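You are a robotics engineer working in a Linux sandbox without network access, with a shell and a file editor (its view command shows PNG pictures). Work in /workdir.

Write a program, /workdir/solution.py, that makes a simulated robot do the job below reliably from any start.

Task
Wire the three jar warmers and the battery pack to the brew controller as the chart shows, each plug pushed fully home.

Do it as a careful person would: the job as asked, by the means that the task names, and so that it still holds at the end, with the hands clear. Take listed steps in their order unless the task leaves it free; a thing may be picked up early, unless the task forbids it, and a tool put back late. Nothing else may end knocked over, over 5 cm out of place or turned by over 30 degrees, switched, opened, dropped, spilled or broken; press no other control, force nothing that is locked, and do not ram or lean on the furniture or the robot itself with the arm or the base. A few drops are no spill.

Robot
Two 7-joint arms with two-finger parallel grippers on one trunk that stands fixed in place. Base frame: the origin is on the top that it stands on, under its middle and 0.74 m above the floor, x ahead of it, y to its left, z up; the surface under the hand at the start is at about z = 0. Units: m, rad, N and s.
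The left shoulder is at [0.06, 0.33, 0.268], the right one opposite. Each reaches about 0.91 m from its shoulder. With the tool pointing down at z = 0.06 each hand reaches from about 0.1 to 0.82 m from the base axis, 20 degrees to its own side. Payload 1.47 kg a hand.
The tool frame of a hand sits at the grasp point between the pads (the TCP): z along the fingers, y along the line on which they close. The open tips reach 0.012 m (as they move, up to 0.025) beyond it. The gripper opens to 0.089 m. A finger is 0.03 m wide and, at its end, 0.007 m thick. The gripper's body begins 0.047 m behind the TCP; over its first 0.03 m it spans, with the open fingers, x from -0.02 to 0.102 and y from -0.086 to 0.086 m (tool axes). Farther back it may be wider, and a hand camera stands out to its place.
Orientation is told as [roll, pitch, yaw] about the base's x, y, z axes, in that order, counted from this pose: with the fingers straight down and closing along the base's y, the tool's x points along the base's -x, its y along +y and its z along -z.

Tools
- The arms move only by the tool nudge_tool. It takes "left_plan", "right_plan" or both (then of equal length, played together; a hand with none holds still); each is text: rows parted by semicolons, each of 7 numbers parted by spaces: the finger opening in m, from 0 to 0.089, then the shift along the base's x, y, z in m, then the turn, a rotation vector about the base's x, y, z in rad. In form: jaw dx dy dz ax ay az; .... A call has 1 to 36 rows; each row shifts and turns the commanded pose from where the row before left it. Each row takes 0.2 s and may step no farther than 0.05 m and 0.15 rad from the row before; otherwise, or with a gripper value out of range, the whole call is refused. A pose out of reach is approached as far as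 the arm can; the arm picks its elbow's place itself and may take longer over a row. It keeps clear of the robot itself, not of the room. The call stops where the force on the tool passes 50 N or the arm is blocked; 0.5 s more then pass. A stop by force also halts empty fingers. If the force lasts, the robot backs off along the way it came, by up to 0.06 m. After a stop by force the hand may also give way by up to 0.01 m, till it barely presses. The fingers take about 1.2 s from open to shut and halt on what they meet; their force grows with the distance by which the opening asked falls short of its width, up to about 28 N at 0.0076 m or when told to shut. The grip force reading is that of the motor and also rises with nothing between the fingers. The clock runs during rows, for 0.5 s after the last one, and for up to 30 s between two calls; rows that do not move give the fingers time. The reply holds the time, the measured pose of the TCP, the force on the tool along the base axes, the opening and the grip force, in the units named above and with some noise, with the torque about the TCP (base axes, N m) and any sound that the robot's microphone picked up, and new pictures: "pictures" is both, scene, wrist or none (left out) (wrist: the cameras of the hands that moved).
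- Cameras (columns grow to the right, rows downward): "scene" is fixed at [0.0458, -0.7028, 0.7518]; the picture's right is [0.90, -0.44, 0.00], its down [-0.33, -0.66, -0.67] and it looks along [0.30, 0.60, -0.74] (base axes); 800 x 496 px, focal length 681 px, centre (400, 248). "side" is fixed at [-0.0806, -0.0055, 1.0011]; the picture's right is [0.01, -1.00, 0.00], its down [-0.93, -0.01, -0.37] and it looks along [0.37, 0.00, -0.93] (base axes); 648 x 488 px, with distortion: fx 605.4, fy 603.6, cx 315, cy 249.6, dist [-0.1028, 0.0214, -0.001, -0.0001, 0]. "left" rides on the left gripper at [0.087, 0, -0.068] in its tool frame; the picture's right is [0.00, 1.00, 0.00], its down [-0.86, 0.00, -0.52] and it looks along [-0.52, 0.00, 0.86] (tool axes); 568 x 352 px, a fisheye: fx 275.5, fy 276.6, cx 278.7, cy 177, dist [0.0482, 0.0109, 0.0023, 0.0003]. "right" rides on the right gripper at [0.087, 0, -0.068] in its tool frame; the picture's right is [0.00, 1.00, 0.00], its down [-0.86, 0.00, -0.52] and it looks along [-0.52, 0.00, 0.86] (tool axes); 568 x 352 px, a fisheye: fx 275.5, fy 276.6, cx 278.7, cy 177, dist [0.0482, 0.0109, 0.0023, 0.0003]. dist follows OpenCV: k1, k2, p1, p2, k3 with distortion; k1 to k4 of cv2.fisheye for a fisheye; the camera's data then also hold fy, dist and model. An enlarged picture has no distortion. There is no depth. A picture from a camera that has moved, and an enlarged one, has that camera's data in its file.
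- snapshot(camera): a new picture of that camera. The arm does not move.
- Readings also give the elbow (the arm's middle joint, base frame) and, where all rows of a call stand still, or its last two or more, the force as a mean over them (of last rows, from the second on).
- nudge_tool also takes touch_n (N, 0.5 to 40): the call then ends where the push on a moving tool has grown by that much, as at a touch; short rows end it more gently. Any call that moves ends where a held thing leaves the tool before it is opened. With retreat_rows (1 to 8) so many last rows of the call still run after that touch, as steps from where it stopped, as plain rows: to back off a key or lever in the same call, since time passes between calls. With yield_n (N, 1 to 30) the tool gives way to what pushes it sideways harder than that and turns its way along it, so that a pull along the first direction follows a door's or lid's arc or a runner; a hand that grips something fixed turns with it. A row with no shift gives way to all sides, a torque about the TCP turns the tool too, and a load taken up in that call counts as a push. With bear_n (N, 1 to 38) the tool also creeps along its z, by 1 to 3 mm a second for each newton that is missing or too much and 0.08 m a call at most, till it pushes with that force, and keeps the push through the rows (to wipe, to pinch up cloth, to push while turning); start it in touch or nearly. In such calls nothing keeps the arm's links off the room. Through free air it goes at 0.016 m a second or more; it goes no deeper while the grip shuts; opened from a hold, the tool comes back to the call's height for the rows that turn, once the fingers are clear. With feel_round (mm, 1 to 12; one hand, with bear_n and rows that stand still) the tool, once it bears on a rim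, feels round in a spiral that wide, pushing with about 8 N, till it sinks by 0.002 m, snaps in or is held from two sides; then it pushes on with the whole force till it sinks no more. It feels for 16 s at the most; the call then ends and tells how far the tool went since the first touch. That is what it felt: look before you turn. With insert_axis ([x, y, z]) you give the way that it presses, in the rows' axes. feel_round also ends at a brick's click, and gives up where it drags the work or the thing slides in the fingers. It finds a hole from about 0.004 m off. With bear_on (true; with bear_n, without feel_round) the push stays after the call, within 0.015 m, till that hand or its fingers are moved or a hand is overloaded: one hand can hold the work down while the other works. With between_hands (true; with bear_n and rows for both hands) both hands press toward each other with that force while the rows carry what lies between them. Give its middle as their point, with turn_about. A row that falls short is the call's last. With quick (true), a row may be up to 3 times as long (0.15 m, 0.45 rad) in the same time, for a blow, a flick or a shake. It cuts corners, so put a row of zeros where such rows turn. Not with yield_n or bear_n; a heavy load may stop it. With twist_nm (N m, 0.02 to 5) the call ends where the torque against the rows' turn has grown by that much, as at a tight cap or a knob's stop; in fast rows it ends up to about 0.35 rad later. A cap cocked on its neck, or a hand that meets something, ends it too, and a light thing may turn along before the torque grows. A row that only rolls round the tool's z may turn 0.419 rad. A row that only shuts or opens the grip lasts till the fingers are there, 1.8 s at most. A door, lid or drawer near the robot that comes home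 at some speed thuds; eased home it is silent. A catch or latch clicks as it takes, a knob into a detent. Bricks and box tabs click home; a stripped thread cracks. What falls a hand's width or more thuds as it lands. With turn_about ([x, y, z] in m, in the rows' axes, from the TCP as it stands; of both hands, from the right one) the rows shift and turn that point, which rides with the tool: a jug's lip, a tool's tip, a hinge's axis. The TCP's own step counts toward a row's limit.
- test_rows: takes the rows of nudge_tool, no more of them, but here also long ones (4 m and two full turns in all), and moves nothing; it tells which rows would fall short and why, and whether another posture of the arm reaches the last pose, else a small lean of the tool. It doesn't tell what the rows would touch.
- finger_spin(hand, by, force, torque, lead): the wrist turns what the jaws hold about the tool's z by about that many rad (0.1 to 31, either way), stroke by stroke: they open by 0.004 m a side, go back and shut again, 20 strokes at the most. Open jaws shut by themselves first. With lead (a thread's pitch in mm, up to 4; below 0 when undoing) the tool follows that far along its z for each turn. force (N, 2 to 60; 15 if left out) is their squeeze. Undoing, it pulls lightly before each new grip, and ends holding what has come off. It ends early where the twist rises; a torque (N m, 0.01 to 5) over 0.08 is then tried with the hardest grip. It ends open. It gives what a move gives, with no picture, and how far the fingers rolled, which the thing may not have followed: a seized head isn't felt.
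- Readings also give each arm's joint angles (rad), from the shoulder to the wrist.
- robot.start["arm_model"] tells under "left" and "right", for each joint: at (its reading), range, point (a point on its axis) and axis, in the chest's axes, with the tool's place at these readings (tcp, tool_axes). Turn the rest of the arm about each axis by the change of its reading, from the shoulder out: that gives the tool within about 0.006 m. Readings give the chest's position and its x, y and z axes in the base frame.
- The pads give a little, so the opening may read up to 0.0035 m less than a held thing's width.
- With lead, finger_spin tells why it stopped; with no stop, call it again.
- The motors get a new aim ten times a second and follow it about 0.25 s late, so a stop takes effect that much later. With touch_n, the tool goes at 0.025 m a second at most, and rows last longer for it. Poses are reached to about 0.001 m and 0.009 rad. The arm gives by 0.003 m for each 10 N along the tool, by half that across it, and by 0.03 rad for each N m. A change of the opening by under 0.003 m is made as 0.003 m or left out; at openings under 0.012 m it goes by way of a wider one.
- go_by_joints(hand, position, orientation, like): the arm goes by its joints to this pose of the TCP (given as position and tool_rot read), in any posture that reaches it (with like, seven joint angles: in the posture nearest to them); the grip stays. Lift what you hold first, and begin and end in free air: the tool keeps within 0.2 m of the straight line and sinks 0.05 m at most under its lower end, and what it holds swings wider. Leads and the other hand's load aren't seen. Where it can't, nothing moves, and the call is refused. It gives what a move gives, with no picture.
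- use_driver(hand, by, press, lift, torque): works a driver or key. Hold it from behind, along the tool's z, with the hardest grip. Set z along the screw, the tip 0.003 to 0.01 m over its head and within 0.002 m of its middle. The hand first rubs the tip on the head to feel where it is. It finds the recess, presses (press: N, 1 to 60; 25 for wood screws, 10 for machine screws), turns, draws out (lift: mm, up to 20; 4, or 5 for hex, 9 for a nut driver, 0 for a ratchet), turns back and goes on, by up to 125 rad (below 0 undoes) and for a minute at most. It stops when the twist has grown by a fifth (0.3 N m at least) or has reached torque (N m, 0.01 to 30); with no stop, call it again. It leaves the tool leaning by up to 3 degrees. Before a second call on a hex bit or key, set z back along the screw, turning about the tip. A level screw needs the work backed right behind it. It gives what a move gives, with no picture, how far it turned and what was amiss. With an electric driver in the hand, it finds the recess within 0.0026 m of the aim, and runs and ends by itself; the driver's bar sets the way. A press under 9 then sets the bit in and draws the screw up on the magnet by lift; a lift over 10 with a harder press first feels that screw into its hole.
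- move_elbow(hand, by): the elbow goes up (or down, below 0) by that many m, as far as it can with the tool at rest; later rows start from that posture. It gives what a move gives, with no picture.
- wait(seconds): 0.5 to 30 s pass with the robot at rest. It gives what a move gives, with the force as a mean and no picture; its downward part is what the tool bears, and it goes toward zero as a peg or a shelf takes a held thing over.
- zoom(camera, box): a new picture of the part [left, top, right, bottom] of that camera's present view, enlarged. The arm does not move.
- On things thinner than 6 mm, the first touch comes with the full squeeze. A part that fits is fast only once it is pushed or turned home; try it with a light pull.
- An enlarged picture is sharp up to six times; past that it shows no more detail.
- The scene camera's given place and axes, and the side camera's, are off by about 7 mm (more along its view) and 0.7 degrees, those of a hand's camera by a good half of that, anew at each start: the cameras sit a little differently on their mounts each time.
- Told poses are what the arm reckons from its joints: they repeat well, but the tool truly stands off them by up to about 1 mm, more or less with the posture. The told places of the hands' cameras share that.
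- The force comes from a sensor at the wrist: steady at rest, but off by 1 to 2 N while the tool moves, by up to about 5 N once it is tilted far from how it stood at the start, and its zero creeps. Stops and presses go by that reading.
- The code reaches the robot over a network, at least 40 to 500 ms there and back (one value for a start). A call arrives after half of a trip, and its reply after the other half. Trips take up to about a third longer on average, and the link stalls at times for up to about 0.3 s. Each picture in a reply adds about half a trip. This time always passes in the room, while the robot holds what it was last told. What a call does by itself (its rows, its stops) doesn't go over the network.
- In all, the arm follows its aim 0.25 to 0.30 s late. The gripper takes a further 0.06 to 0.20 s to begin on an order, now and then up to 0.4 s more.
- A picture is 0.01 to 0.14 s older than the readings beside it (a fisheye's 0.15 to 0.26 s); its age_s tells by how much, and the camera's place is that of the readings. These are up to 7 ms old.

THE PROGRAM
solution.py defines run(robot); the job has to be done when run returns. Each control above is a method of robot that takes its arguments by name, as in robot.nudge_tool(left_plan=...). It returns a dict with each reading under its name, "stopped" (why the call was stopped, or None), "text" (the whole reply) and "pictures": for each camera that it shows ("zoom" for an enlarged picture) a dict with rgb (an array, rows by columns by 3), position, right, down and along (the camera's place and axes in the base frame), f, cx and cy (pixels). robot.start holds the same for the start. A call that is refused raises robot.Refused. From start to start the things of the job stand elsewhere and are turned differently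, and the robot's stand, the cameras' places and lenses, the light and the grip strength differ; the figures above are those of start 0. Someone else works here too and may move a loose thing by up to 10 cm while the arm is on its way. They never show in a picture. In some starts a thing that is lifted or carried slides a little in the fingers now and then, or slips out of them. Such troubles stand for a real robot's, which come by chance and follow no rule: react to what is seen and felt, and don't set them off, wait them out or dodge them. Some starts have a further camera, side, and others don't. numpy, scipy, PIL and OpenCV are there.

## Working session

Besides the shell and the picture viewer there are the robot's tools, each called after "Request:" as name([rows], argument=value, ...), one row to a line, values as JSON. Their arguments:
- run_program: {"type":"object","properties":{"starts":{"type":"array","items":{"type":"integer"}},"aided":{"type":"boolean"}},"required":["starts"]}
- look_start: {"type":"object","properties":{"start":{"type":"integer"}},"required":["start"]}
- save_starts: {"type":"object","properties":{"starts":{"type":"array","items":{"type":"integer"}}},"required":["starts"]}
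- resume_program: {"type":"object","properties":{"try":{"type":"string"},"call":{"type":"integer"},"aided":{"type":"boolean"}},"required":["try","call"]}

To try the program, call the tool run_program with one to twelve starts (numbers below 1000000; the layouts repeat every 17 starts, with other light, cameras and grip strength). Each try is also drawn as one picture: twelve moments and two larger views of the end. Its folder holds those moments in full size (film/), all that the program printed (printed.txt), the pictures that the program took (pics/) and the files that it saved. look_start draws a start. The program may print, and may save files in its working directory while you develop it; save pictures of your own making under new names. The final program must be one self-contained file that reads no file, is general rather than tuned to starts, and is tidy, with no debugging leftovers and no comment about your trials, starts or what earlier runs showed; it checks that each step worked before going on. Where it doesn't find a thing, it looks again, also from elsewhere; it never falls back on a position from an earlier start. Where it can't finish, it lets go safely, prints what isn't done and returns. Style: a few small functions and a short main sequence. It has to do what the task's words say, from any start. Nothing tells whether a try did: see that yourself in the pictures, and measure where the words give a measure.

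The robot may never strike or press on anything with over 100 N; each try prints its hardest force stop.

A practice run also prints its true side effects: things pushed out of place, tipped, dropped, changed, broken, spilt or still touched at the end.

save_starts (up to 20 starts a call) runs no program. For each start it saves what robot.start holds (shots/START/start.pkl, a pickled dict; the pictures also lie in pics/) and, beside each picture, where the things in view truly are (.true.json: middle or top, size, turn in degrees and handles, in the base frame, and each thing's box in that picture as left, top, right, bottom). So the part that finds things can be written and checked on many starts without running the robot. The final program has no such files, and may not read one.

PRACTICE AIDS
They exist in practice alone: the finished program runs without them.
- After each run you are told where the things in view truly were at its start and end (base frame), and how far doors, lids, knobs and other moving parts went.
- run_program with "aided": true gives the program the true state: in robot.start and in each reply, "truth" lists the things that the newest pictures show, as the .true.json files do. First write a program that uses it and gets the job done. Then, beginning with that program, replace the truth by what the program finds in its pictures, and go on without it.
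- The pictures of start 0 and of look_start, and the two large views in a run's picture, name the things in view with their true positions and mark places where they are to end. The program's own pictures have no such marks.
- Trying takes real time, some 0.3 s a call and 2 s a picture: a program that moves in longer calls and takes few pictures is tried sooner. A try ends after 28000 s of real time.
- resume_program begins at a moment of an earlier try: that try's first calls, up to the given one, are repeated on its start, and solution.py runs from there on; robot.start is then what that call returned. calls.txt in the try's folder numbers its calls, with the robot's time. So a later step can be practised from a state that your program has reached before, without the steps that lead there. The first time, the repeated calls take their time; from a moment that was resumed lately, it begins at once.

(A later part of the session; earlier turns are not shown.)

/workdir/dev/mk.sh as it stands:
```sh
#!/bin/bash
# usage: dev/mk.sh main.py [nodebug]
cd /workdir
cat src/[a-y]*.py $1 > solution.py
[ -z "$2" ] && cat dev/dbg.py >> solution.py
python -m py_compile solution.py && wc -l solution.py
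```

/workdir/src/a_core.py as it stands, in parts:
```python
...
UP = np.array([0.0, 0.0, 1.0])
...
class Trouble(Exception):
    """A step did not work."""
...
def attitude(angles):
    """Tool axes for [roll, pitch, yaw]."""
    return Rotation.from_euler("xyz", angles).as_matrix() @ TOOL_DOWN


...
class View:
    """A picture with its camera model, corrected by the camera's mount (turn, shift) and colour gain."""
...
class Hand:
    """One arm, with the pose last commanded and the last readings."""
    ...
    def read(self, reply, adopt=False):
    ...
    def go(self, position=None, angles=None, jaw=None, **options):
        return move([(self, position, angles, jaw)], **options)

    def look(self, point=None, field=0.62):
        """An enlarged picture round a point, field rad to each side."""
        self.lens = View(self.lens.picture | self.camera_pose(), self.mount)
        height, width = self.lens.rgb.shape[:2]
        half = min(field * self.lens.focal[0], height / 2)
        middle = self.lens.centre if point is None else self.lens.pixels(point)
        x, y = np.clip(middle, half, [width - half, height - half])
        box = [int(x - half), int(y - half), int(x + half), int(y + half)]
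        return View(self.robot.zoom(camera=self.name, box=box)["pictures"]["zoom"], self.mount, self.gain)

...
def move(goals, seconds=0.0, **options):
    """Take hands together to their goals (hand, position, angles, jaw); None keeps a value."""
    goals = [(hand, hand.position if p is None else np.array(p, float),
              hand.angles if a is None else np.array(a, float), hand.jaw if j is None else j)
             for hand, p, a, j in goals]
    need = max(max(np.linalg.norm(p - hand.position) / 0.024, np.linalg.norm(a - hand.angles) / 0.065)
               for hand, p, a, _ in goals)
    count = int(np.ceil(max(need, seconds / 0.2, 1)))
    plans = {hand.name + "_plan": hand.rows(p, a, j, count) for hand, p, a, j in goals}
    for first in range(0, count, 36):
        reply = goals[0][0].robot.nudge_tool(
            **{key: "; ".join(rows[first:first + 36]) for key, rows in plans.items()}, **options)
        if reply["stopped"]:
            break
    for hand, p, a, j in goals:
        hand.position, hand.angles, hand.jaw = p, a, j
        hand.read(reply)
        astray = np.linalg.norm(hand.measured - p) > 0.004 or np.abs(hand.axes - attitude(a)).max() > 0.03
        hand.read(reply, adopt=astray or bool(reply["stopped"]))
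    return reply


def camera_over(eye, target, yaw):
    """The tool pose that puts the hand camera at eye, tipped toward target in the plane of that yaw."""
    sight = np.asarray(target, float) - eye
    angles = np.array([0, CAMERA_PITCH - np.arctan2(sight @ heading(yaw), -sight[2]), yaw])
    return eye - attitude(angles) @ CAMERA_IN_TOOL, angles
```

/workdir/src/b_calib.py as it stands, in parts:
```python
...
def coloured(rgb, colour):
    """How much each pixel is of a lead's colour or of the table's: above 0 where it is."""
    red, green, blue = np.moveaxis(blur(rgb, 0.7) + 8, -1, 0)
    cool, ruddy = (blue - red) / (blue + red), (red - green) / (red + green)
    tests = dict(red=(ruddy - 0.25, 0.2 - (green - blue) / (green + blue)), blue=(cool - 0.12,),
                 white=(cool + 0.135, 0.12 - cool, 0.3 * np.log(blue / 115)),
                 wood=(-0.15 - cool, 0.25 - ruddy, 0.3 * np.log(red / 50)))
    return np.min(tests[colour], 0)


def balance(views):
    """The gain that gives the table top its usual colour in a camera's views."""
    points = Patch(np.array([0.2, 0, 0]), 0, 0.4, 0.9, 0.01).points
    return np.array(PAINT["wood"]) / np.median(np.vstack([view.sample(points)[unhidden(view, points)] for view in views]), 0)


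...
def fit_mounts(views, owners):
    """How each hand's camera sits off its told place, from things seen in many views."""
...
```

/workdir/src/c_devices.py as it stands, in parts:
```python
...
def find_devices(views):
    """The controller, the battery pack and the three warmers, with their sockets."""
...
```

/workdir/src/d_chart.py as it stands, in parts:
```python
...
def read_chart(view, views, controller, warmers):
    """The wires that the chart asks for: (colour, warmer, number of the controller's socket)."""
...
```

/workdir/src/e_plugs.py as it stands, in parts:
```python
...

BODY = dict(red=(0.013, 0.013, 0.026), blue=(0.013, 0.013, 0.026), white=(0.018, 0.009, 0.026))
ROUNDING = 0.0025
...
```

View /workdir/dev/v/m.jpg

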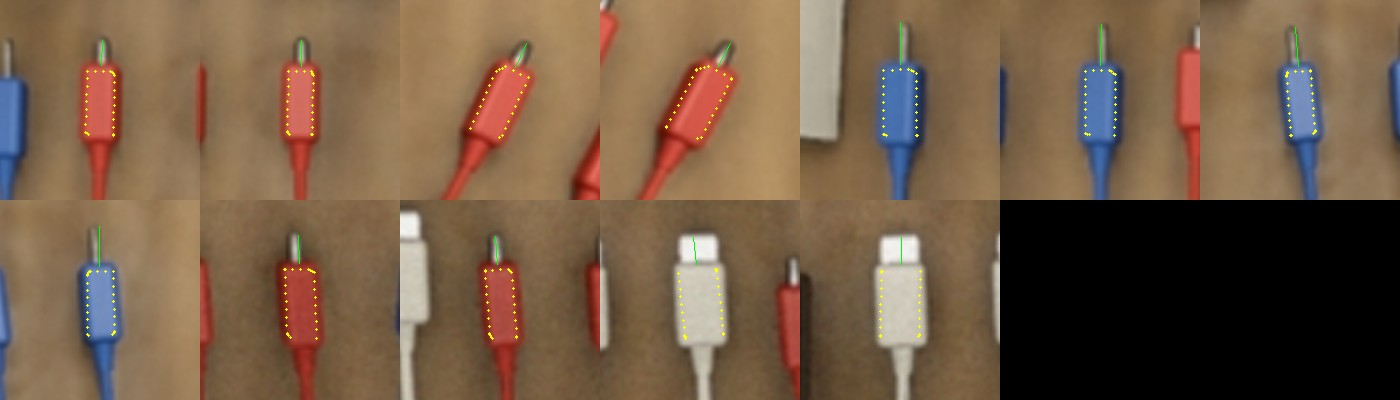

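```bash
cd /workdir && python - <<'E'
s=open('/workdir/src/b_calib.py').read()
s=s.replace("blue=(cool - 0.12,)","blue=(cool - 0.08,)")
open('/workdir/src/b_calib.py','w').write(s)
s=open('/workdir/src/e_plugs.py').read()
s=s.replace("(0.013, 0.013, 0.026)","(0.013, 0.013, 0.028)").replace("(0.018, 0.009, 0.026)","(0.018, 0.009, 0.027)")
open('/workdir/src/e_plugs.py','w').write(s)
s=open('/workdir/src/a_core.py').read()
s=s.replace('''    def look(self''','''    def rest(self):
        """To the waiting place, with the elbow up and the wrist free to turn either way."""
        self.position, self.angles = np.array([0.33, 0.3 * self.side, 0.36]), UP * self.side * np.pi / 2
        self.read(self.robot.go_by_joints(hand=self.name, position=self.position.tolist(), orientation=self.angles.tolist(),
                                          like=[0.1, -0.7, 0, 2.3, 0, 1.55, -1.45]), adopt=True)

    def look(self''')
s=s.replace('''    for hand, p, a, j in goals:
        hand.position, hand.angles, hand.jaw = p, a, j
        hand.read(reply)
        astray = np.linalg.norm(hand.measured - p) > 0.004 or np.abs(hand.axes - attitude(a)).max() > 0.03
        hand.read(reply, adopt=astray or bool(reply["stopped"]))
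    return reply
''','''    short = False
    for hand, p, a, j in goals:
        hand.position, hand.angles, hand.jaw = p, a, j
        hand.read(reply)
        astray = np.linalg.norm(hand.measured - p) > 0.005 or np.abs(hand.axes - attitude(a)).max() > 0.04
        hand.read(reply, adopt=astray or bool(reply["stopped"]))
        short |= astray
    if short and not options:
        raise Trouble(f"a hand fell short of its goal ({reply['stopped']})")
    return reply
''')
open('/workdir/src/a_core.py','w').write(s)
E
cat > src/f_survey.py <<'E'


# ---------------------------------------------------------------- survey

# Camera place, point looked at and yaw for the left hand; the right hand's are their mirror images.
SURVEY = (((0.44, 0.15, 0.40), (0.28, 0.15, 0), np.pi), ((0.31, 0.17, 0.36), (0.31, 0.0, 0), np.pi / 2),
          ((0.33, 0.12, 0.45), (0.33, 0.16, 0), np.pi / 2), ((0.27, 0.15, 0.27), (0.27, 0.08, 0), np.pi / 2),
          ((0.13, 0.14, 0.37), (0.32, 0.14, 0), 0), ((0.15, 0.14, 0.22), (0.31, 0.14, 0), 0))


def survey(hands, middle):
    """Look at the table from all sides of a line y = middle and calibrate the hand cameras."""
    views = []
    for eye, target, yaw in SURVEY:
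        move([(hand, *camera_over(*np.array([eye, target]) * [1, hand.side, 1] + [0, middle, 0], yaw * hand.side), 0.089)
              for hand in hands])
        views += [hand.look() for hand in hands]
    views = [View(view.picture) for view in views]
    owners = np.arange(len(views)) % 2
    for k, (hand, mount) in enumerate(zip(hands, fit_mounts(views, owners))):
        hand.mount, hand.gain = mount, balance(views[k::2])
    return [View(view.picture, hands[k].mount, hands[k].gain) for view, k in zip(views, owners)]


def study_chart(hands, views, controller, warmers):
    """Read the chart behind the warmers, from other places if need be."""
    hand, middle = hands[0], np.mean([warmer.origin for warmer in warmers], 0)
    hands[1].rest()
    for back, aside in ((0.09, 0), (0.12, -0.07), (0.12, 0.07), (0.16, 0), (0.05, 0)):
        hand.go(*camera_over(middle + [-back, aside, 0.3], middle + [0.24, aside, 0.15], 0))
        try:
            return read_chart(hand.look(), views, controller, warmers)
        except Trouble as trouble:
            print(trouble)
    raise Trouble("the chart could not be read")
E
cat > dev/e6.py <<'E'
def run(robot):
    hands=[Hand(robot,'left'),Hand(robot,'right')]
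    move([(h,np.append(h.position[:2],0.37),None,None) for h in hands])
    for h in hands[::-1]: h.rest()
    views=survey(hands,-0.07)
    controller,battery,*warmers=find_devices(views)
    wires=study_chart(hands,views,controller,warmers)
    hands[0].rest()
    print([(c,round(w.origin[1],3),n) for c,w,n in wires])
    _pk.dump(dict(mounts=[h.mount for h in hands],gains=[h.gain for h in hands],
        devices=[(d.origin,d.facing,d.sockets) for d in (controller,battery,*warmers)]),open('survey.pkl','wb'))
    for x in (0.2,0.42):
        move([(h,*camera_over(np.array([x,0.30*h.side,0.5]),[x,0.36*h.side,0],h.side*np.pi/2),None) for h in hands])
        for h in hands: h.look()
    for h in hands: h.rest()
E
dev/mk.sh dev/e6.py
```

```text
648 solution.py
```

Request:
run_program(starts=[0,23,26,30,31,32,33], aided=true)

```text
start 0: the program ran to its end; ended at 69 s after 33 calls; force stops 0; side effects: none; picture: runs/009_start0/film.png
truly, at the start (base frame, m): red lead middle [0.148, 0.146, 0.003]; red plug middle [0.13, 0.048, 0.007], turned -178.0 degrees; red plug middle [0.17, 0.049, 0.007], turned -178.0 degrees; red lead middle [0.401, -0.366, 0.003]; red plug middle [0.381, -0.269, 0.007], turned -180.0 degrees; red plug middle [0.421, -0.269, 0.007], turned -180.0 degrees; red lead middle [0.386, 0.287, 0.003]; red plug middle [0.369, 0.189, 0.007], turned -178.0 degrees; red plug middle [0.409, 0.191, 0.007], turned -178.0 degrees; blue lead middle [0.473, -0.366, 0.003]; blue plug middle [0.453, -0.266, 0.007], turned -180.0 degrees; blue plug middle [0.493, -0.266, 0.007], turned -180.0 degrees; blue lead middle [0.287, 0.239, 0.003]; blue plug middle [0.262, 0.141, 0.007], turned 177.0 degrees; blue plug middle [0.302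, 0.139, 0.007], turned 177.0 degrees; blue lead middle [0.457, 0.285, 0.003]
truly, at the end (base frame, m): red lead middle [0.148, 0.146, 0.003]; red plug middle [0.13, 0.048, 0.007], turned -178.0 degrees; red plug middle [0.17, 0.049, 0.007], turned -178.0 degrees; red lead middle [0.401, -0.366, 0.003]; red plug middle [0.381, -0.269, 0.007], turned -180.0 degrees; red plug middle [0.421, -0.269, 0.007], turned -180.0 degrees; red lead middle [0.386, 0.287, 0.003]; red plug middle [0.369, 0.189, 0.007], turned -178.0 degrees; red plug middle [0.409, 0.191, 0.007], turned -178.0 degrees; blue lead middle [0.473, -0.366, 0.003]; blue plug middle [0.453, -0.266, 0.007], turned -180.0 degrees; blue plug middle [0.493, -0.266, 0.007], turned -180.0 degrees; blue lead middle [0.287, 0.239, 0.003]; blue plug middle [0.262, 0.141, 0.007], turned 177.0 degrees; blue plug middle [0.302, 0.139, 0.007], turned 177.0 degrees; blue lead middle [0.457, 0.285, 0.003]
, -0.3, 0.5] w0.0888/0.0 q[1.06, -0.47, -0.06, 2.71, -0.13, 0.87, -2.06] R p[0.2435, -0.2099, 0.1597] r[0.0, -0.086, 0.0] f[0.0, 0.3, 0.0] w0.0888/0.0 q[0.91, -1.03, -0.29, 2.98, -0.34, 1.13, -2.25]  
  [20] zoom left
  [21] zoom right
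  [22] t=48.7 go_by_joints R p[0.3305, -0.2999, 0.3596] r[-0.002, 0.004, -1.569] f[0.0, 0.1, 0.1] w0.0888/0.0 q[0.13, -0.69, -0.01, 2.26, -0.01, 1.58, -1.45] {'hand': 'right', 'position': [0.33, -0.3, 0.36], 'orientation': [-0.0, -0.0, -1.5707963267948966], 'like': [0.1, -0.7, 0, 2.3, 0, 1.55, -1.45]} 
  [23] t=51.7 nudge_tool L p[0.3681, -0.0515, 0.3217] r[-0.003, -0.594, 0.004] f[-0.1, -0.3, 0.4] w0.0888/0.0 q[0.92, -0.19, 0.16, 2.12, -0.59, 0.99, -1.78]  
  [24] zoom left
  [25] t=57.0 go_by_joints L p[0.3295, 0.3001, 0.3597] r[-0.005, 0.002, 1.573] f[-0.3, -0.3, 0.6] w0.0888/0.0 q[0.13, -0.7, -0.01, 2.26, -0.01, 1.57, -1.45] {'hand': 'left', 'position': [0.33, 0.3, 0.36], 'orientation': [0.0, 0.0, 1.5707963267948966], 'like': [0.1, -0.7, 0, 2.3, 0, 1.55, -1.45]} 
[('red', np.float64(0.065), np.int64(2)), ('red', np.float64(-0.051), np.int64(1)), ('red', np.float64(-0.169), np.int64(3)), ('blue', np.float64(0.065), np.int64(2)), ('blue', np.float64(-0.051), np.int64(1)), ('blue', np.float64(-0.169), np.int64(3))]
  [26] t=59.4 nudge_tool L p[0.2007, 0.351, 0.402] r[0.002, 0.422, 1.571] f[-0.4, -0.4, 0.4] w0.0888/0.1 q[0.09, -1.06, -0.35, 2.28, 0.13, 1.93, -1.61] R p[0.1992, -0.3511, 0.4031] r[0.006, 0.426, -1.576] f[-0.9, 0.3, -0.6] w0.0888/0.0 q[0.1, -1.07, -0.35, 2.28, 0.12, 1.93, -1.6]  
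  [27] zoom left
  [28] zoom right
  [29] t=63.8 nudge_tool L p[0.4209, 0.3506, 0.4021] r[0.002, 0.424, 1.567] f[-0.4, -0.4, 0.4] w0.0888/0.1 q[0.3, -0.36, -0.5, 1.9, 0.25, 1.64, -1.73] R p[0.42, -0.3513, 0.4022] r[-0.002, 0.424, -1.574] f[-0.5, 0.2, -0.7] w0.0888/0.1 q[0.3, -0.37, -0.5, 1.9, 0.25, 1.63, -1.72]  
  [30] zoom left
  [31] zoom right
  [32] t=66.8 go_by_joints L p[0.3299, 0.3, 0.3597] r[0.0, -0.004, 1.576] f[-0.5, -0.1, 0.5] w0.0888/0.0 q[0.13, -0.69, -0.01, 2.26, -0.01, 1.58, -1.44] {'hand': 'left', 'position': [0.33, 0.3, 0.36], 'orientation': [0.0, 0.0, 1.5707963267948966], 'like': [0.1, -0.7, 0, 2.3, 0, 1.55, -1.45]} 
  [33] t=68.5 go_by_joints R p[0.3299, -0.3001, 0.3596] r[0.002, -0.002, -1.571] f[-0.3, 0.3, 0.2] w0.0888/0.0 q[0.13, -0.69, -0.01, 2.26, -0.01, 1.57, -1.45] {'hand': 'right', 'position': [0.33, -0.3, 0.36], 'orientation': [-0.0, -0.0, -1.5707963267948966], 'like': [0.1, -0.7, 0, 2.3, 0, 1.55, -1.45]}

start 23: the program ran to its end; ended at 57 s after 33 calls; force stops 0; side effects: none; picture: runs/009_start23/film.png
truly, at the start (base frame, m): red lead middle [0.201, 0.271, 0.003]; red plug middle [0.177, 0.174, 0.007], turned 178.0 degrees; red plug middle [0.217, 0.173, 0.007], turned 178.0 degrees; red lead middle [0.4, -0.316, 0.003]; red plug middle [0.381, -0.219, 0.007], turned -180.0 degrees; red plug middle [0.421, -0.219, 0.007], turned 180.0 degrees; red lead middle [0.389, 0.316, 0.003]; red plug middle [0.368, 0.219, 0.007], turned -180.0 degrees; red plug middle [0.408, 0.219, 0.007], turned 180.0 degrees; blue lead middle [0.479, -0.344, 0.003]; blue plug middle [0.478, -0.242, 0.007], turned 169.0 degrees; blue plug middle [0.518, -0.249, 0.007], turned 169.0 degrees; blue lead middle [0.291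, 0.343, 0.003]; blue plug middle [0.281, 0.242, 0.007], turned -175.0 degrees; blue plug middle [0.321, 0.246, 0.007], turned -175.0 degrees; blue lead middle [0.459, 0.316, 0.003]
truly, at the end (base frame, m): red lead middle [0.201, 0.271, 0.003]; red plug middle [0.177, 0.174, 0.007], turned 178.0 degrees; red plug middle [0.217, 0.173, 0.007], turned 178.0 degrees; red lead middle [0.4, -0.316, 0.003]; red plug middle [0.381, -0.219, 0.007], turned -180.0 degrees; red plug middle [0.421, -0.219, 0.007], turned 180.0 degrees; red lead middle [0.389, 0.316, 0.003]; red plug middle [0.368, 0.219, 0.007], turned -180.0 degrees; red plug middle [0.408, 0.219, 0.007], turned 180.0 degrees; blue lead middle [0.479, -0.344, 0.003]; blue plug middle [0.478, -0.242, 0.007], turned 169.0 degrees; blue plug middle [0.518, -0.249, 0.007], turned 169.0 degrees; blue lead middle [0.291, 0.343, 0.003]; blue plug middle [0.281, 0.242, 0.007], turned -175.0 degrees; blue plug middle [0.321, 0.246, 0.007], turned -175.0 degrees; blue lead middle [0.459, 0.316, 0.003]
02] f[0.1, 0.1, 0.5] w0.0889/0.0 q[1.07, -0.47, -0.07, 2.71, -0.13, 0.86, -2.06] R p[0.2427, -0.2106, 0.1595] r[0.0, -0.082, -0.006] f[0.2, -0.5, 0.1] w0.0889/0.1 q[0.91, -1.03, -0.29, 2.98, -0.34, 1.13, -2.25]  
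  [20] zoom left
  [21] zoom right
  [22] t=41.9 go_by_joints R p[0.3299, -0.3005, 0.3605] r[-0.002, 0.005, -1.574] f[0.2, -0.2, 0.3] w0.0889/0.1 q[0.13, -0.69, -0.02, 2.25, -0.01, 1.58, -1.45] {'hand': 'right', 'position': [0.33, -0.3, 0.36], 'orientation': [-0.0, -0.0, -1.5707963267948966], 'like': [0.1, -0.7, 0, 2.3, 0, 1.55, -1.45]} 
  [23] t=44.5 nudge_tool L p[0.3698, -0.0003, 0.3196] r[0.005, -0.598, -0.004] f[0.0, 0.8, 0.3] w0.0889/0.1 q[0.9, -0.34, 0.11, 2.27, -0.58, 0.95, -1.85]  
  [24] zoom left
  [25] t=48.7 go_by_joints L p[0.33, 0.3006, 0.3598] r[-0.004, 0.002, 1.574] f[0.0, -0.1, 0.1] w0.0889/0.1 q[0.13, -0.7, -0.01, 2.26, -0.01, 1.57, -1.45] {'hand': 'left', 'position': [0.33, 0.3, 0.36], 'orientation': [0.0, 0.0, 1.5707963267948966], 'like': [0.1, -0.7, 0, 2.3, 0, 1.55, -1.45]} 
[('red', np.float64(0.117), np.int64(2)), ('red', np.float64(0.0), np.int64(1)), ('red', np.float64(-0.118), np.int64(3)), ('blue', np.float64(0.117), np.int64(2)), ('blue', np.float64(0.0), np.int64(1)), ('blue', np.float64(-0.118), np.int64(3))]
  [26] t=50.7 nudge_tool L p[0.1999, 0.3511, 0.4026] r[0.005, 0.425, 1.571] f[-0.1, 0.4, -0.4] w0.0889/0.1 q[0.1, -1.06, -0.35, 2.28, 0.12, 1.93, -1.6] R p[0.1992, -0.3511, 0.4018] r[0.009, 0.419, -1.566] f[0.1, 0.3, -1.0] w0.0889/0.1 q[0.09, -1.07, -0.35, 2.28, 0.12, 1.93, -1.61]  
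  [27] zoom left
  [28] zoom right
  [29] t=53.5 nudge_tool L p[0.42, 0.3505, 0.4029] r[0.005, 0.422, 1.571] f[-0.1, 0.3, -0.3] w0.0889/0.0 q[0.3, -0.36, -0.49, 1.9, 0.25, 1.64, -1.73] R p[0.4196, -0.3506, 0.4014] r[0.007, 0.419, -1.566] f[-0.4, -0.3, -0.5] w0.0889/0.0 q[0.3, -0.37, -0.49, 1.91, 0.24, 1.62, -1.73]  
  [30] zoom left
  [31] zoom right
  [32] t=55.1 go_by_joints L p[0.3295, 0.3005, 0.3599] r[0.002, 0.0, 1.572] f[0.1, -0.1, 0.7] w0.0889/0.0 q[0.13, -0.69, -0.01, 2.26, -0.01, 1.58, -1.45] {'hand': 'left', 'position': [0.33, 0.3, 0.36], 'orientation': [0.0, 0.0, 1.5707963267948966], 'like': [0.1, -0.7, 0, 2.3, 0, 1.55, -1.45]} 
  [33] t=57.2 go_by_joints R p[0.3298, -0.3003, 0.3603] r[0.0, 0.0, -1.571] f[0.2, 0.1, 0.4] w0.0889/0.0 q[0.13, -0.69, -0.01, 2.25, -0.01, 1.58, -1.45] {'hand': 'right', 'position': [0.33, -0.3, 0.36], 'orientation': [-0.0, -0.0, -1.5707963267948966], 'like': [0.1, -0.7, 0, 2.3, 0, 1.55, -1.45]}

start 26: the program ran to its end; ended at 56 s after 33 calls; force stops 0; side effects: none; picture: runs/009_start26/film.png
truly, at the start (base frame, m): red lead middle [0.104, 0.169, 0.003]; red plug middle [0.052, 0.084, 0.007], turned 161.0 degrees; red plug middle [0.09, 0.07, 0.007], turned 161.0 degrees; red lead middle [0.35, -0.366, 0.003]; red plug middle [0.331, -0.269, 0.007], turned -180.0 degrees; red plug middle [0.371, -0.269, 0.007], turned 180.0 degrees; red lead middle [0.343, 0.262, 0.003]; red plug middle [0.317, 0.166, 0.007], turned 177.0 degrees; red plug middle [0.356, 0.164, 0.007], turned 176.0 degrees; blue lead middle [0.423, -0.367, 0.003]; blue plug middle [0.403, -0.267, 0.007], turned -180.0 degrees; blue plug middle [0.443, -0.267, 0.007], turned 180.0 degrees; blue lead middle [0.193, 0.247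, 0.003]; blue plug middle [0.21, 0.147, 0.007], turned -159.0 degrees; blue plug middle [0.247, 0.161, 0.007], turned -160.0 degrees; blue lead middle [0.429, 0.263, 0.003]
truly, at the end (base frame, m): red lead middle [0.104, 0.169, 0.003]; red plug middle [0.052, 0.084, 0.007], turned 161.0 degrees; red plug middle [0.09, 0.07, 0.007], turned 161.0 degrees; red lead middle [0.35, -0.366, 0.003]; red plug middle [0.331, -0.269, 0.007], turned -180.0 degrees; red plug middle [0.371, -0.269, 0.007], turned 180.0 degrees; red lead middle [0.343, 0.262, 0.003]; red plug middle [0.317, 0.166, 0.007], turned 177.0 degrees; red plug middle [0.356, 0.164, 0.007], turned 176.0 degrees; blue lead middle [0.423, -0.367, 0.003]; blue plug middle [0.403, -0.267, 0.007], turned -180.0 degrees; blue plug middle [0.443, -0.267, 0.007], turned 180.0 degrees; blue lead middle [0.193, 0.247, 0.003]; blue plug middle [0.21, 0.147, 0.007], turned -159.0 degrees; blue plug middle [0.247, 0.161, 0.007], turned -160.0 degrees; blue lead middle [0.429, 0.263, 0.003]
 0.6, -0.4] w0.0887/0.0 q[1.05, -0.47, -0.05, 2.71, -0.13, 0.87, -2.05] R p[0.243, -0.2093, 0.1592] r[0.001, -0.081, 0.005] f[-0.3, 0.0, 0.0] w0.0887/0.0 q[0.92, -1.03, -0.3, 2.98, -0.35, 1.13, -2.25]  
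  [20] zoom left
  [21] zoom right
  [22] t=40.2 go_by_joints R p[0.3303, -0.2998, 0.3599] r[-0.002, -0.004, -1.574] f[0.0, 0.0, 0.0] w0.0887/0.0 q[0.13, -0.69, -0.01, 2.25, -0.01, 1.58, -1.45] {'hand': 'right', 'position': [0.33, -0.3, 0.36], 'orientation': [-0.0, -0.0, -1.5707963267948966], 'like': [0.1, -0.7, 0, 2.3, 0, 1.55, -1.45]} 
  [23] t=42.6 nudge_tool L p[0.3185, -0.0498, 0.3222] r[0.004, -0.6, 0.004] f[-0.1, 0.5, -0.6] w0.0887/0.0 q[0.94, -0.26, 0.24, 2.18, -0.57, 1.06, -1.71]  
  [24] zoom left
  [25] t=47.2 go_by_joints L p[0.3298, 0.3003, 0.3602] r[-0.002, 0.003, 1.567] f[0.4, 0.2, -0.1] w0.0887/0.0 q[0.13, -0.69, -0.01, 2.26, -0.01, 1.58, -1.46] {'hand': 'left', 'position': [0.33, 0.3, 0.36], 'orientation': [0.0, 0.0, 1.5707963267948966], 'like': [0.1, -0.7, 0, 2.3, 0, 1.55, -1.45]} 
[('red', np.float64(0.068), np.int64(2)), ('red', np.float64(-0.05), np.int64(1)), ('red', np.float64(-0.168), np.int64(3)), ('blue', np.float64(0.068), np.int64(2)), ('blue', np.float64(-0.05), np.int64(1)), ('blue', np.float64(-0.168), np.int64(3))]
  [26] t=49.2 nudge_tool L p[0.1996, 0.3506, 0.4019] r[0.004, 0.419, 1.578] f[0.2, 0.6, -0.5] w0.0887/0.1 q[0.1, -1.07, -0.35, 2.28, 0.12, 1.93, -1.6] R p[0.1999, -0.3515, 0.4019] r[0.002, 0.428, -1.571] f[0.0, -0.1, -0.2] w0.0887/0.1 q[0.1, -1.07, -0.36, 2.28, 0.12, 1.93, -1.6]  
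  [27] zoom left
  [28] zoom right
  [29] t=52.3 nudge_tool L p[0.4206, 0.351, 0.4017] r[0.006, 0.419, 1.578] f[0.4, 0.5, -0.4] w0.0887/0.1 q[0.29, -0.36, -0.49, 1.9, 0.25, 1.63, -1.72] R p[0.4197, -0.351, 0.4025] r[0.004, 0.427, -1.567] f[-0.2, 0.0, -0.1] w0.0887/0.0 q[0.3, -0.37, -0.5, 1.9, 0.25, 1.63, -1.73]  
  [30] zoom left
  [31] zoom right
  [32] t=54.1 go_by_joints L p[0.3298, 0.2998, 0.3599] r[-0.003, 0.0, 1.571] f[0.4, -0.1, 0.1] w0.0887/0.0 q[0.13, -0.69, -0.01, 2.26, -0.01, 1.57, -1.45] {'hand': 'left', 'position': [0.33, 0.3, 0.36], 'orientation': [0.0, 0.0, 1.5707963267948966], 'like': [0.1, -0.7, 0, 2.3, 0, 1.55, -1.45]} 
  [33] t=55.6 go_by_joints R p[0.3298, -0.2997, 0.3595] r[0.002, -0.002, -1.569] f[-0.3, 0.3, -0.1] w0.0887/0.0 q[0.13, -0.69, -0.01, 2.26, -0.01, 1.57, -1.45] {'hand': 'right', 'position': [0.33, -0.3, 0.36], 'orientation': [-0.0, -0.0, -1.5707963267948966], 'like': [0.1, -0.7, 0, 2.3, 0, 1.55, -1.45]}

start 30: the program ran to its end; ended at 71 s after 33 calls; force stops 0; side effects: none; picture: runs/009_start30/film.png
truly, at the start (base frame, m): red lead middle [0.255, 0.254, 0.003]; red plug middle [0.268, 0.155, 0.007], turned -161.0 degrees; red plug middle [0.306, 0.168, 0.007], turned -161.0 degrees; red lead middle [0.45, -0.366, 0.003]; red plug middle [0.431, -0.269, 0.007], turned -180.0 degrees; red plug middle [0.471, -0.269, 0.007], turned 180.0 degrees; red lead middle [0.439, 0.266, 0.003]; red plug middle [0.418, 0.169, 0.007], turned -180.0 degrees; red plug middle [0.458, 0.169, 0.007], turned 180.0 degrees; blue lead middle [0.516, -0.381, 0.003]; blue plug middle [0.503, -0.28, 0.007], turned 176.0 degrees; blue plug middle [0.543, -0.283, 0.007], turned 176.0 degrees; blue lead middle [0.367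, 0.266, 0.003]; blue plug middle [0.347, 0.167, 0.007], turned -180.0 degrees; blue plug middle [0.387, 0.167, 0.007], turned 180.0 degrees; blue lead middle [0.509, 0.266, 0.003]
truly, at the end (base frame, m): red lead middle [0.255, 0.254, 0.003]; red plug middle [0.268, 0.155, 0.007], turned -161.0 degrees; red plug middle [0.306, 0.168, 0.007], turned -161.0 degrees; red lead middle [0.45, -0.366, 0.003]; red plug middle [0.431, -0.269, 0.007], turned -180.0 degrees; red plug middle [0.471, -0.269, 0.007], turned 180.0 degrees; red lead middle [0.439, 0.266, 0.003]; red plug middle [0.418, 0.169, 0.007], turned -180.0 degrees; red plug middle [0.458, 0.169, 0.007], turned 180.0 degrees; blue lead middle [0.516, -0.381, 0.003]; blue plug middle [0.503, -0.28, 0.007], turned 176.0 degrees; blue plug middle [0.543, -0.283, 0.007], turned 176.0 degrees; blue lead middle [0.367, 0.266, 0.003]; blue plug middle [0.347, 0.167, 0.007], turned -180.0 degrees; blue plug middle [0.387, 0.167, 0.007], turned 180.0 degrees; blue lead middle [0.509, 0.266, 0.003]
, -0.1] w0.0888/0.1 q[1.06, -0.48, -0.07, 2.71, -0.13, 0.87, -2.06] R p[0.2439, -0.2101, 0.159] r[-0.005, -0.08, 0.004] f[-0.3, 0.0, 0.0] w0.0888/0.2 q[0.91, -1.02, -0.29, 2.98, -0.34, 1.13, -2.26]  
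  [20] zoom left
  [21] zoom right
  [22] t=49.1 go_by_joints R p[0.3305, -0.3001, 0.3601] r[-0.004, -0.001, -1.574] f[-0.3, -0.3, 0.1] w0.0888/0.1 q[0.12, -0.69, -0.01, 2.25, -0.01, 1.58, -1.45] {'hand': 'right', 'position': [0.33, -0.3, 0.36], 'orientation': [-0.0, -0.0, -1.5707963267948966], 'like': [0.1, -0.7, 0, 2.3, 0, 1.55, -1.45]} 
  [23] t=52.4 nudge_tool L p[0.4189, -0.0488, 0.3213] r[0.0, -0.593, 0.003] f[0.3, 0.3, -0.1] w0.0888/0.1 q[0.91, -0.11, 0.07, 2.05, -0.6, 0.94, -1.86]  
  [24] zoom left
  [25] t=58.2 go_by_joints L p[0.3303, 0.2995, 0.3601] r[-0.002, 0.0, 1.569] f[0.3, -0.1, 0.2] w0.0888/0.1 q[0.13, -0.69, -0.01, 2.25, -0.01, 1.58, -1.45] {'hand': 'left', 'position': [0.33, 0.3, 0.36], 'orientation': [0.0, 0.0, 1.5707963267948966], 'like': [0.1, -0.7, 0, 2.3, 0, 1.55, -1.45]} 
[('red', np.float64(0.069), np.int64(2)), ('red', np.float64(-0.049), np.int64(1)), ('red', np.float64(-0.168), np.int64(3)), ('blue', np.float64(0.069), np.int64(2)), ('blue', np.float64(-0.049), np.int64(1)), ('blue', np.float64(-0.168), np.int64(3))]
  [26] t=60.6 nudge_tool L p[0.2003, 0.3509, 0.4021] r[0.004, 0.426, 1.574] f[0.0, -0.4, -0.5] w0.0888/0.1 q[0.1, -1.06, -0.36, 2.28, 0.12, 1.93, -1.6] R p[0.1991, -0.3505, 0.4015] r[0.011, 0.424, -1.566] f[0.8, 0.5, 0.5] w0.0888/0.0 q[0.1, -1.08, -0.35, 2.29, 0.12, 1.93, -1.6]  
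  [27] zoom left
  [28] zoom right
  [29] t=65.7 nudge_tool L p[0.4204, 0.3511, 0.4022] r[0.004, 0.424, 1.574] f[-0.1, 0.0, -0.4] w0.0888/0.0 q[0.3, -0.36, -0.5, 1.9, 0.25, 1.64, -1.72] R p[0.4195, -0.3511, 0.4019] r[0.008, 0.422, -1.567] f[0.6, 0.3, 0.3] w0.0888/0.0 q[0.3, -0.38, -0.49, 1.91, 0.24, 1.62, -1.73]  
  [30] zoom left
  [31] zoom right
  [32] t=68.7 go_by_joints L p[0.3296, 0.3001, 0.3602] r[0.004, -0.004, 1.569] f[-0.3, -0.4, -0.1] w0.0888/0.1 q[0.13, -0.69, -0.01, 2.25, -0.01, 1.58, -1.45] {'hand': 'left', 'position': [0.33, 0.3, 0.36], 'orientation': [0.0, 0.0, 1.5707963267948966], 'like': [0.1, -0.7, 0, 2.3, 0, 1.55, -1.45]} 
  [33] t=70.5 go_by_joints R p[0.3297, -0.3001, 0.3598] r[0.0, -0.001, -1.571] f[-0.4, -0.1, -0.3] w0.0888/0.0 q[0.13, -0.69, -0.01, 2.26, -0.01, 1.58, -1.45] {'hand': 'right', 'position': [0.33, -0.3, 0.36], 'orientation': [-0.0, -0.0, -1.5707963267948966], 'like': [0.1, -0.7, 0, 2.3, 0, 1.55, -1.45]}

start 31: the program ran to its end; ended at 62 s after 33 calls; force stops 0; side effects: none; picture: runs/009_start31/film.png
truly, at the start (base frame, m): red lead middle [0.054, 0.172, 0.003]; red plug middle [0.093, 0.081, 0.007], turned -145.0 degrees; red plug middle [0.126, 0.104, 0.007], turned -145.0 degrees; red lead middle [0.351, -0.466, 0.003]; red plug middle [0.331, -0.369, 0.007], turned -180.0 degrees; red plug middle [0.371, -0.369, 0.007], turned -180.0 degrees; red lead middle [0.345, 0.159, 0.003]; red plug middle [0.32, 0.063, 0.007], turned 177.0 degrees; red plug middle [0.359, 0.061, 0.007], turned 177.0 degrees; blue lead middle [0.479, -0.484, 0.003]; blue plug middle [0.437, -0.391, 0.007], turned -167.0 degrees; blue plug middle [0.476, -0.382, 0.007], turned -167.0 degrees; blue lead middle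 [0.225, 0.182, 0.003]; blue plug middle [0.242, 0.082, 0.007], turned -159.0 degrees; blue plug middle [0.28, 0.096, 0.007], turned -159.0 degrees; blue lead middle [0.398, 0.226, 0.003]
truly, at the end (base frame, m): red lead middle [0.054, 0.172, 0.003]; red plug middle [0.093, 0.081, 0.007], turned -145.0 degrees; red plug middle [0.126, 0.104, 0.007], turned -145.0 degrees; red lead middle [0.351, -0.466, 0.003]; red plug middle [0.331, -0.369, 0.007], turned -180.0 degrees; red plug middle [0.371, -0.369, 0.007], turned -180.0 degrees; red lead middle [0.345, 0.159, 0.003]; red plug middle [0.32, 0.063, 0.007], turned 177.0 degrees; red plug middle [0.359, 0.061, 0.007], turned 177.0 degrees; blue lead middle [0.479, -0.484, 0.003]; blue plug middle [0.437, -0.391, 0.007], turned -167.0 degrees; blue plug middle [0.476, -0.382, 0.007], turned -167.0 degrees; blue lead middle [0.225, 0.182, 0.003]; blue plug middle [0.242, 0.082, 0.007], turned -159.0 degrees; blue plug middle [0.28, 0.096, 0.007], turned -159.0 degrees; blue lead middle [0.398, 0.226, 0.003]
] w0.0888/0.1 q[1.06, -0.47, -0.06, 2.71, -0.13, 0.86, -2.05] R p[0.2432, -0.2105, 0.1597] r[-0.004, -0.077, 0.0] f[-0.1, 0.0, -0.4] w0.0888/0.1 q[0.92, -1.02, -0.3, 2.98, -0.35, 1.13, -2.25]  
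  [20] zoom left
  [21] zoom right
  [22] t=44.1 go_by_joints R p[0.3301, -0.3002, 0.3599] r[-0.004, 0.004, -1.569] f[-0.1, -0.1, -0.2] w0.0888/0.2 q[0.13, -0.69, -0.02, 2.25, -0.01, 1.58, -1.46] {'hand': 'right', 'position': [0.33, -0.3, 0.36], 'orientation': [-0.0, -0.0, -1.5707963267948966], 'like': [0.1, -0.7, 0, 2.3, 0, 1.55, -1.45]} 
  [23] t=47.3 nudge_tool L p[0.3198, -0.1493, 0.3203] r[0.002, -0.602, -0.002] f[-0.5, -0.2, -0.6] w0.0888/0.1 q[1.04, 0.07, 0.26, 1.83, -0.66, 1.16, -1.6]  
  [24] zoom left
  [25] t=52.3 go_by_joints L p[0.3296, 0.3005, 0.3601] r[0.002, 0.003, 1.576] f[0.0, 0.1, -0.8] w0.0888/0.1 q[0.13, -0.69, -0.01, 2.26, -0.01, 1.58, -1.45] {'hand': 'left', 'position': [0.33, 0.3, 0.36], 'orientation': [0.0, 0.0, 1.5707963267948966], 'like': [0.1, -0.7, 0, 2.3, 0, 1.55, -1.45]} 
[('red', np.float64(-0.032), np.int64(2)), ('red', np.float64(-0.149), np.int64(1)), ('red', np.float64(-0.266), np.int64(3)), ('blue', np.float64(-0.032), np.int64(2)), ('blue', np.float64(-0.149), np.int64(1)), ('blue', np.float64(-0.266), np.int64(3))]
  [26] t=54.5 nudge_tool L p[0.2001, 0.3508, 0.4019] r[-0.002, 0.423, 1.564] f[-0.1, -0.5, -0.4] w0.0888/0.1 q[0.1, -1.07, -0.35, 2.28, 0.12, 1.93, -1.61] R p[0.1992, -0.351, 0.4024] r[0.004, 0.423, -1.569] f[-0.1, -0.2, -0.2] w0.0888/0.0 q[0.09, -1.07, -0.35, 2.28, 0.12, 1.93, -1.61]  
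  [27] zoom left
  [28] zoom right
  [29] t=58.1 nudge_tool L p[0.4205, 0.3502, 0.4025] r[0.0, 0.421, 1.564] f[-0.4, -0.2, -0.1] w0.0888/0.2 q[0.3, -0.36, -0.5, 1.9, 0.25, 1.63, -1.73] R p[0.42, -0.3509, 0.4021] r[0.004, 0.423, -1.569] f[-0.2, -0.1, -0.1] w0.0888/0.1 q[0.31, -0.37, -0.5, 1.9, 0.24, 1.63, -1.72]  
  [30] zoom left
  [31] zoom right
  [32] t=60.3 go_by_joints L p[0.3295, 0.2997, 0.36] r[0.003, -0.002, 1.569] f[0.0, -0.1, -0.3] w0.0888/0.0 q[0.13, -0.69, -0.01, 2.25, -0.01, 1.58, -1.45] {'hand': 'left', 'position': [0.33, 0.3, 0.36], 'orientation': [0.0, 0.0, 1.5707963267948966], 'like': [0.1, -0.7, 0, 2.3, 0, 1.55, -1.45]} 
  [33] t=61.8 go_by_joints R p[0.3294, -0.3003, 0.3597] r[0.005, 0.0, -1.574] f[0.1, -0.2, 0.1] w0.0888/0.1 q[0.13, -0.7, -0.01, 2.26, -0.01, 1.57, -1.45] {'hand': 'right', 'position': [0.33, -0.3, 0.36], 'orientation': [-0.0, -0.0, -1.5707963267948966], 'like': [0.1, -0.7, 0, 2.3, 0, 1.55, -1.45]}

start 32: the program ran to its end; ended at 54 s after 33 calls; force stops 0; side effects: none; picture: runs/009_start32/film.png
truly, at the start (base frame, m): red lead middle [0.219, 0.25, 0.003]; red plug middle [0.194, 0.154, 0.007], turned 177.0 degrees; red plug middle [0.234, 0.152, 0.007], turned 177.0 degrees; red lead middle [0.45, -0.366, 0.003]; red plug middle [0.432, -0.269, 0.007], turned 180.0 degrees; red plug middle [0.472, -0.269, 0.007], turned 179.0 degrees; red lead middle [0.439, 0.266, 0.003]; red plug middle [0.418, 0.169, 0.007], turned -180.0 degrees; red plug middle [0.458, 0.169, 0.007], turned 180.0 degrees; blue lead middle [0.545, -0.432, 0.003]; blue plug middle [0.498, -0.341, 0.007], turned -164.0 degrees; blue plug middle [0.537, -0.33, 0.007], turned -164.0 degrees; blue lead middle [0.33, 0.288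, 0.003]; blue plug middle [0.338, 0.187, 0.007], turned -164.0 degrees; blue plug middle [0.376, 0.198, 0.007], turned -164.0 degrees; blue lead middle [0.509, 0.266, 0.003]
truly, at the end (base frame, m): red lead middle [0.219, 0.25, 0.003]; red plug middle [0.194, 0.154, 0.007], turned 177.0 degrees; red plug middle [0.234, 0.152, 0.007], turned 177.0 degrees; red lead middle [0.45, -0.366, 0.003]; red plug middle [0.432, -0.269, 0.007], turned 180.0 degrees; red plug middle [0.472, -0.269, 0.007], turned 179.0 degrees; red lead middle [0.439, 0.266, 0.003]; red plug middle [0.418, 0.169, 0.007], turned -180.0 degrees; red plug middle [0.458, 0.169, 0.007], turned 180.0 degrees; blue lead middle [0.545, -0.432, 0.003]; blue plug middle [0.498, -0.341, 0.007], turned -164.0 degrees; blue plug middle [0.537, -0.33, 0.007], turned -164.0 degrees; blue lead middle [0.33, 0.288, 0.003]; blue plug middle [0.338, 0.187, 0.007], turned -164.0 degrees; blue plug middle [0.376, 0.198, 0.007], turned -164.0 degrees; blue lead middle [0.509, 0.266, 0.003]
0.0, -0.086, 0.005] f[0.1, -0.1, 0.1] w0.0889/0.1 q[1.06, -0.48, -0.06, 2.71, -0.13, 0.87, -2.05] R p[0.2435, -0.2108, 0.1592] r[-0.003, -0.082, 0.0] f[0.0, -0.1, 0.2] w0.0889/0.1 q[0.91, -1.02, -0.29, 2.98, -0.34, 1.13, -2.25]  
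  [20] zoom left
  [21] zoom right
  [22] t=39.1 go_by_joints R p[0.3297, -0.3, 0.3606] r[0.0, -0.002, -1.578] f[0.0, -0.1, 0.1] w0.0889/0.0 q[0.13, -0.69, -0.01, 2.25, -0.01, 1.58, -1.45] {'hand': 'right', 'position': [0.33, -0.3, 0.36], 'orientation': [-0.0, -0.0, -1.5707963267948966], 'like': [0.1, -0.7, 0, 2.3, 0, 1.55, -1.45]} 
  [23] t=42.1 nudge_tool L p[0.4182, -0.0503, 0.3231] r[-0.002, -0.601, 0.005] f[0.0, 0.2, 0.4] w0.0889/0.2 q[0.9, -0.11, 0.09, 2.05, -0.61, 0.94, -1.85]  
  [24] zoom left
  [25] t=46.3 go_by_joints L p[0.3301, 0.3003, 0.3594] r[0.002, 0.002, 1.567] f[0.1, 0.0, 0.0] w0.0889/0.0 q[0.13, -0.69, -0.01, 2.25, -0.01, 1.58, -1.45] {'hand': 'left', 'position': [0.33, 0.3, 0.36], 'orientation': [0.0, 0.0, 1.5707963267948966], 'like': [0.1, -0.7, 0, 2.3, 0, 1.55, -1.45]} 
[('red', np.float64(0.068), np.int64(2)), ('red', np.float64(-0.05), np.int64(1)), ('red', np.float64(-0.168), np.int64(3)), ('blue', np.float64(0.068), np.int64(2)), ('blue', np.float64(-0.05), np.int64(1)), ('blue', np.float64(-0.168), np.int64(3))]
  [26] t=48.3 nudge_tool L p[0.2001, 0.351, 0.403] r[0.002, 0.422, 1.578] f[0.0, 0.0, 0.1] w0.0889/0.2 q[0.1, -1.07, -0.35, 2.28, 0.12, 1.93, -1.59] R p[0.1999, -0.3513, 0.4016] r[0.002, 0.426, -1.567] f[0.0, 0.4, 0.1] w0.0889/0.1 q[0.1, -1.07, -0.36, 2.28, 0.12, 1.93, -1.61]  
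  [27] zoom left
  [28] zoom right
  [29] t=51.1 nudge_tool L p[0.42, 0.3512, 0.4031] r[0.0, 0.424, 1.574] f[-0.1, 0.1, 0.1] w0.0889/0.0 q[0.3, -0.37, -0.5, 1.9, 0.25, 1.63, -1.72] R p[0.421, -0.3513, 0.4019] r[0.005, 0.428, -1.562] f[0.3, 0.5, 0.1] w0.0889/0.0 q[0.31, -0.36, -0.5, 1.9, 0.25, 1.63, -1.74]  
  [30] zoom left
  [31] zoom right
  [32] t=52.6 go_by_joints L p[0.3302, 0.3, 0.3596] r[-0.002, 0.0, 1.569] f[0.1, 0.2, 0.2] w0.0889/0.1 q[0.13, -0.69, -0.01, 2.26, -0.01, 1.57, -1.45] {'hand': 'left', 'position': [0.33, 0.3, 0.36], 'orientation': [0.0, 0.0, 1.5707963267948966], 'like': [0.1, -0.7, 0, 2.3, 0, 1.55, -1.45]} 
  [33] t=53.9 go_by_joints R p[0.3301, -0.3001, 0.36] r[0.004, 0.0, -1.573] f[0.1, 0.0, 0.1] w0.0889/0.0 q[0.13, -0.69, -0.01, 2.26, -0.01, 1.57, -1.45] {'hand': 'right', 'position': [0.33, -0.3, 0.36], 'orientation': [-0.0, -0.0, -1.5707963267948966], 'like': [0.1, -0.7, 0, 2.3, 0, 1.55, -1.45]}

start 33: the program ran to its end; ended at 56 s after 33 calls; force stops 0; side effects: none; picture: runs/009_start33/film.png
truly, at the start (base frame, m): red lead middle [0.183, 0.256, 0.003]; red plug middle [0.155, 0.16, 0.007], turned 176.0 degrees; red plug middle [0.195, 0.157, 0.007], turned 176.0 degrees; red lead middle [0.4, -0.366, 0.003]; red plug middle [0.381, -0.269, 0.007], turned -180.0 degrees; red plug middle [0.421, -0.269, 0.007], turned 180.0 degrees; red lead middle [0.389, 0.266, 0.003]; red plug middle [0.368, 0.169, 0.007], turned -180.0 degrees; red plug middle [0.408, 0.169, 0.007], turned 180.0 degrees; blue lead middle [0.473, -0.367, 0.003]; blue plug middle [0.453, -0.267, 0.007], turned -180.0 degrees; blue plug middle [0.493, -0.267, 0.007], turned 180.0 degrees; blue lead middle [0.275, 0.321, 0.003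]; blue plug middle [0.245, 0.224, 0.007], turned 174.0 degrees; blue plug middle [0.285, 0.22, 0.007], turned 174.0 degrees; blue lead middle [0.459, 0.299, 0.003]
truly, at the end (base frame, m): red lead middle [0.183, 0.256, 0.003]; red plug middle [0.155, 0.16, 0.007], turned 176.0 degrees; red plug middle [0.195, 0.157, 0.007], turned 176.0 degrees; red lead middle [0.4, -0.366, 0.003]; red plug middle [0.381, -0.269, 0.007], turned -180.0 degrees; red plug middle [0.421, -0.269, 0.007], turned 180.0 degrees; red lead middle [0.389, 0.266, 0.003]; red plug middle [0.368, 0.169, 0.007], turned -180.0 degrees; red plug middle [0.408, 0.169, 0.007], turned 180.0 degrees; blue lead middle [0.473, -0.367, 0.003]; blue plug middle [0.453, -0.267, 0.007], turned -180.0 degrees; blue plug middle [0.493, -0.267, 0.007], turned 180.0 degrees; blue lead middle [0.275, 0.321, 0.003]; blue plug middle [0.245, 0.224, 0.007], turned 174.0 degrees; blue plug middle [0.285, 0.22, 0.007], turned 174.0 degrees; blue lead middle [0.459, 0.299, 0.003]
f[-0.1, 0.2, 0.3] w0.0888/0.1 q[1.05, -0.48, -0.06, 2.71, -0.12, 0.87, -2.06] R p[0.2428, -0.2101, 0.1601] r[-0.005, -0.086, 0.004] f[0.2, 0.0, -0.2] w0.0888/0.1 q[0.91, -1.03, -0.29, 2.98, -0.34, 1.13, -2.25]  
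  [20] zoom left
  [21] zoom right
  [22] t=40.6 go_by_joints R p[0.33, -0.3, 0.3605] r[0.002, 0.003, -1.573] f[0.3, 0.3, 0.4] w0.0888/0.1 q[0.12, -0.69, -0.01, 2.25, -0.0, 1.58, -1.45] {'hand': 'right', 'position': [0.33, -0.3, 0.36], 'orientation': [-0.0, -0.0, -1.5707963267948966], 'like': [0.1, -0.7, 0, 2.3, 0, 1.55, -1.45]} 
  [23] t=43.2 nudge_tool L p[0.3707, -0.0505, 0.3209] r[0.0, -0.602, 0.002] f[0.1, 0.3, 0.7] w0.0888/0.0 q[0.91, -0.19, 0.16, 2.12, -0.6, 0.99, -1.78]  
  [24] zoom left
  [25] t=47.5 go_by_joints L p[0.3296, 0.3005, 0.3601] r[-0.003, 0.004, 1.573] f[-0.3, 0.0, -0.1] w0.0888/0.0 q[0.13, -0.7, -0.02, 2.26, -0.01, 1.58, -1.45] {'hand': 'left', 'position': [0.33, 0.3, 0.36], 'orientation': [0.0, 0.0, 1.5707963267948966], 'like': [0.1, -0.7, 0, 2.3, 0, 1.55, -1.45]} 
[('red', np.float64(0.067), np.int64(2)), ('red', np.float64(-0.051), np.int64(1)), ('red', np.float64(-0.169), np.int64(3)), ('blue', np.float64(0.067), np.int64(2)), ('blue', np.float64(-0.051), np.int64(1)), ('blue', np.float64(-0.169), np.int64(3))]
  [26] t=49.8 nudge_tool L p[0.2004, 0.3507, 0.4021] r[0.003, 0.421, 1.566] f[-0.4, 0.2, 0.0] w0.0888/0.0 q[0.1, -1.06, -0.35, 2.28, 0.12, 1.93, -1.61] R p[0.1996, -0.3512, 0.4021] r[0.005, 0.424, -1.567] f[0.8, -0.1, 0.3] w0.0888/0.1 q[0.1, -1.07, -0.35, 2.28, 0.12, 1.93, -1.61]  
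  [27] zoom left
  [28] zoom right
  [29] t=52.8 nudge_tool L p[0.4203, 0.3509, 0.402] r[0.002, 0.422, 1.571] f[0.0, 0.3, 0.3] w0.0888/0.1 q[0.31, -0.36, -0.5, 1.9, 0.24, 1.63, -1.72] R p[0.4198, -0.3513, 0.402] r[-0.002, 0.424, -1.569] f[0.5, 0.1, 0.6] w0.0888/0.1 q[0.3, -0.36, -0.49, 1.9, 0.25, 1.64, -1.73]  
  [30] zoom left
  [31] zoom right
  [32] t=54.7 go_by_joints L p[0.3297, 0.3001, 0.3596] r[-0.007, -0.003, 1.571] f[-0.1, 0.0, 0.1] w0.0888/0.2 q[0.13, -0.7, -0.01, 2.26, -0.01, 1.57, -1.45] {'hand': 'left', 'position': [0.33, 0.3, 0.36], 'orientation': [0.0, 0.0, 1.5707963267948966], 'like': [0.1, -0.7, 0, 2.3, 0, 1.55, -1.45]} 
  [33] t=56.1 go_by_joints R p[0.3295, -0.3001, 0.3598] r[0.002, -0.002, -1.567] f[0.2, -0.2, 0.4] w0.0888/0.0 q[0.12, -0.69, -0.01, 2.26, -0.01, 1.58, -1.46] {'hand': 'right', 'position': [0.33, -0.3, 0.36], 'orientation': [-0.0, -0.0, -1.5707963267948966], 'like': [0.1, -0.7, 0, 2.3, 0, 1.55, -1.45]}
```

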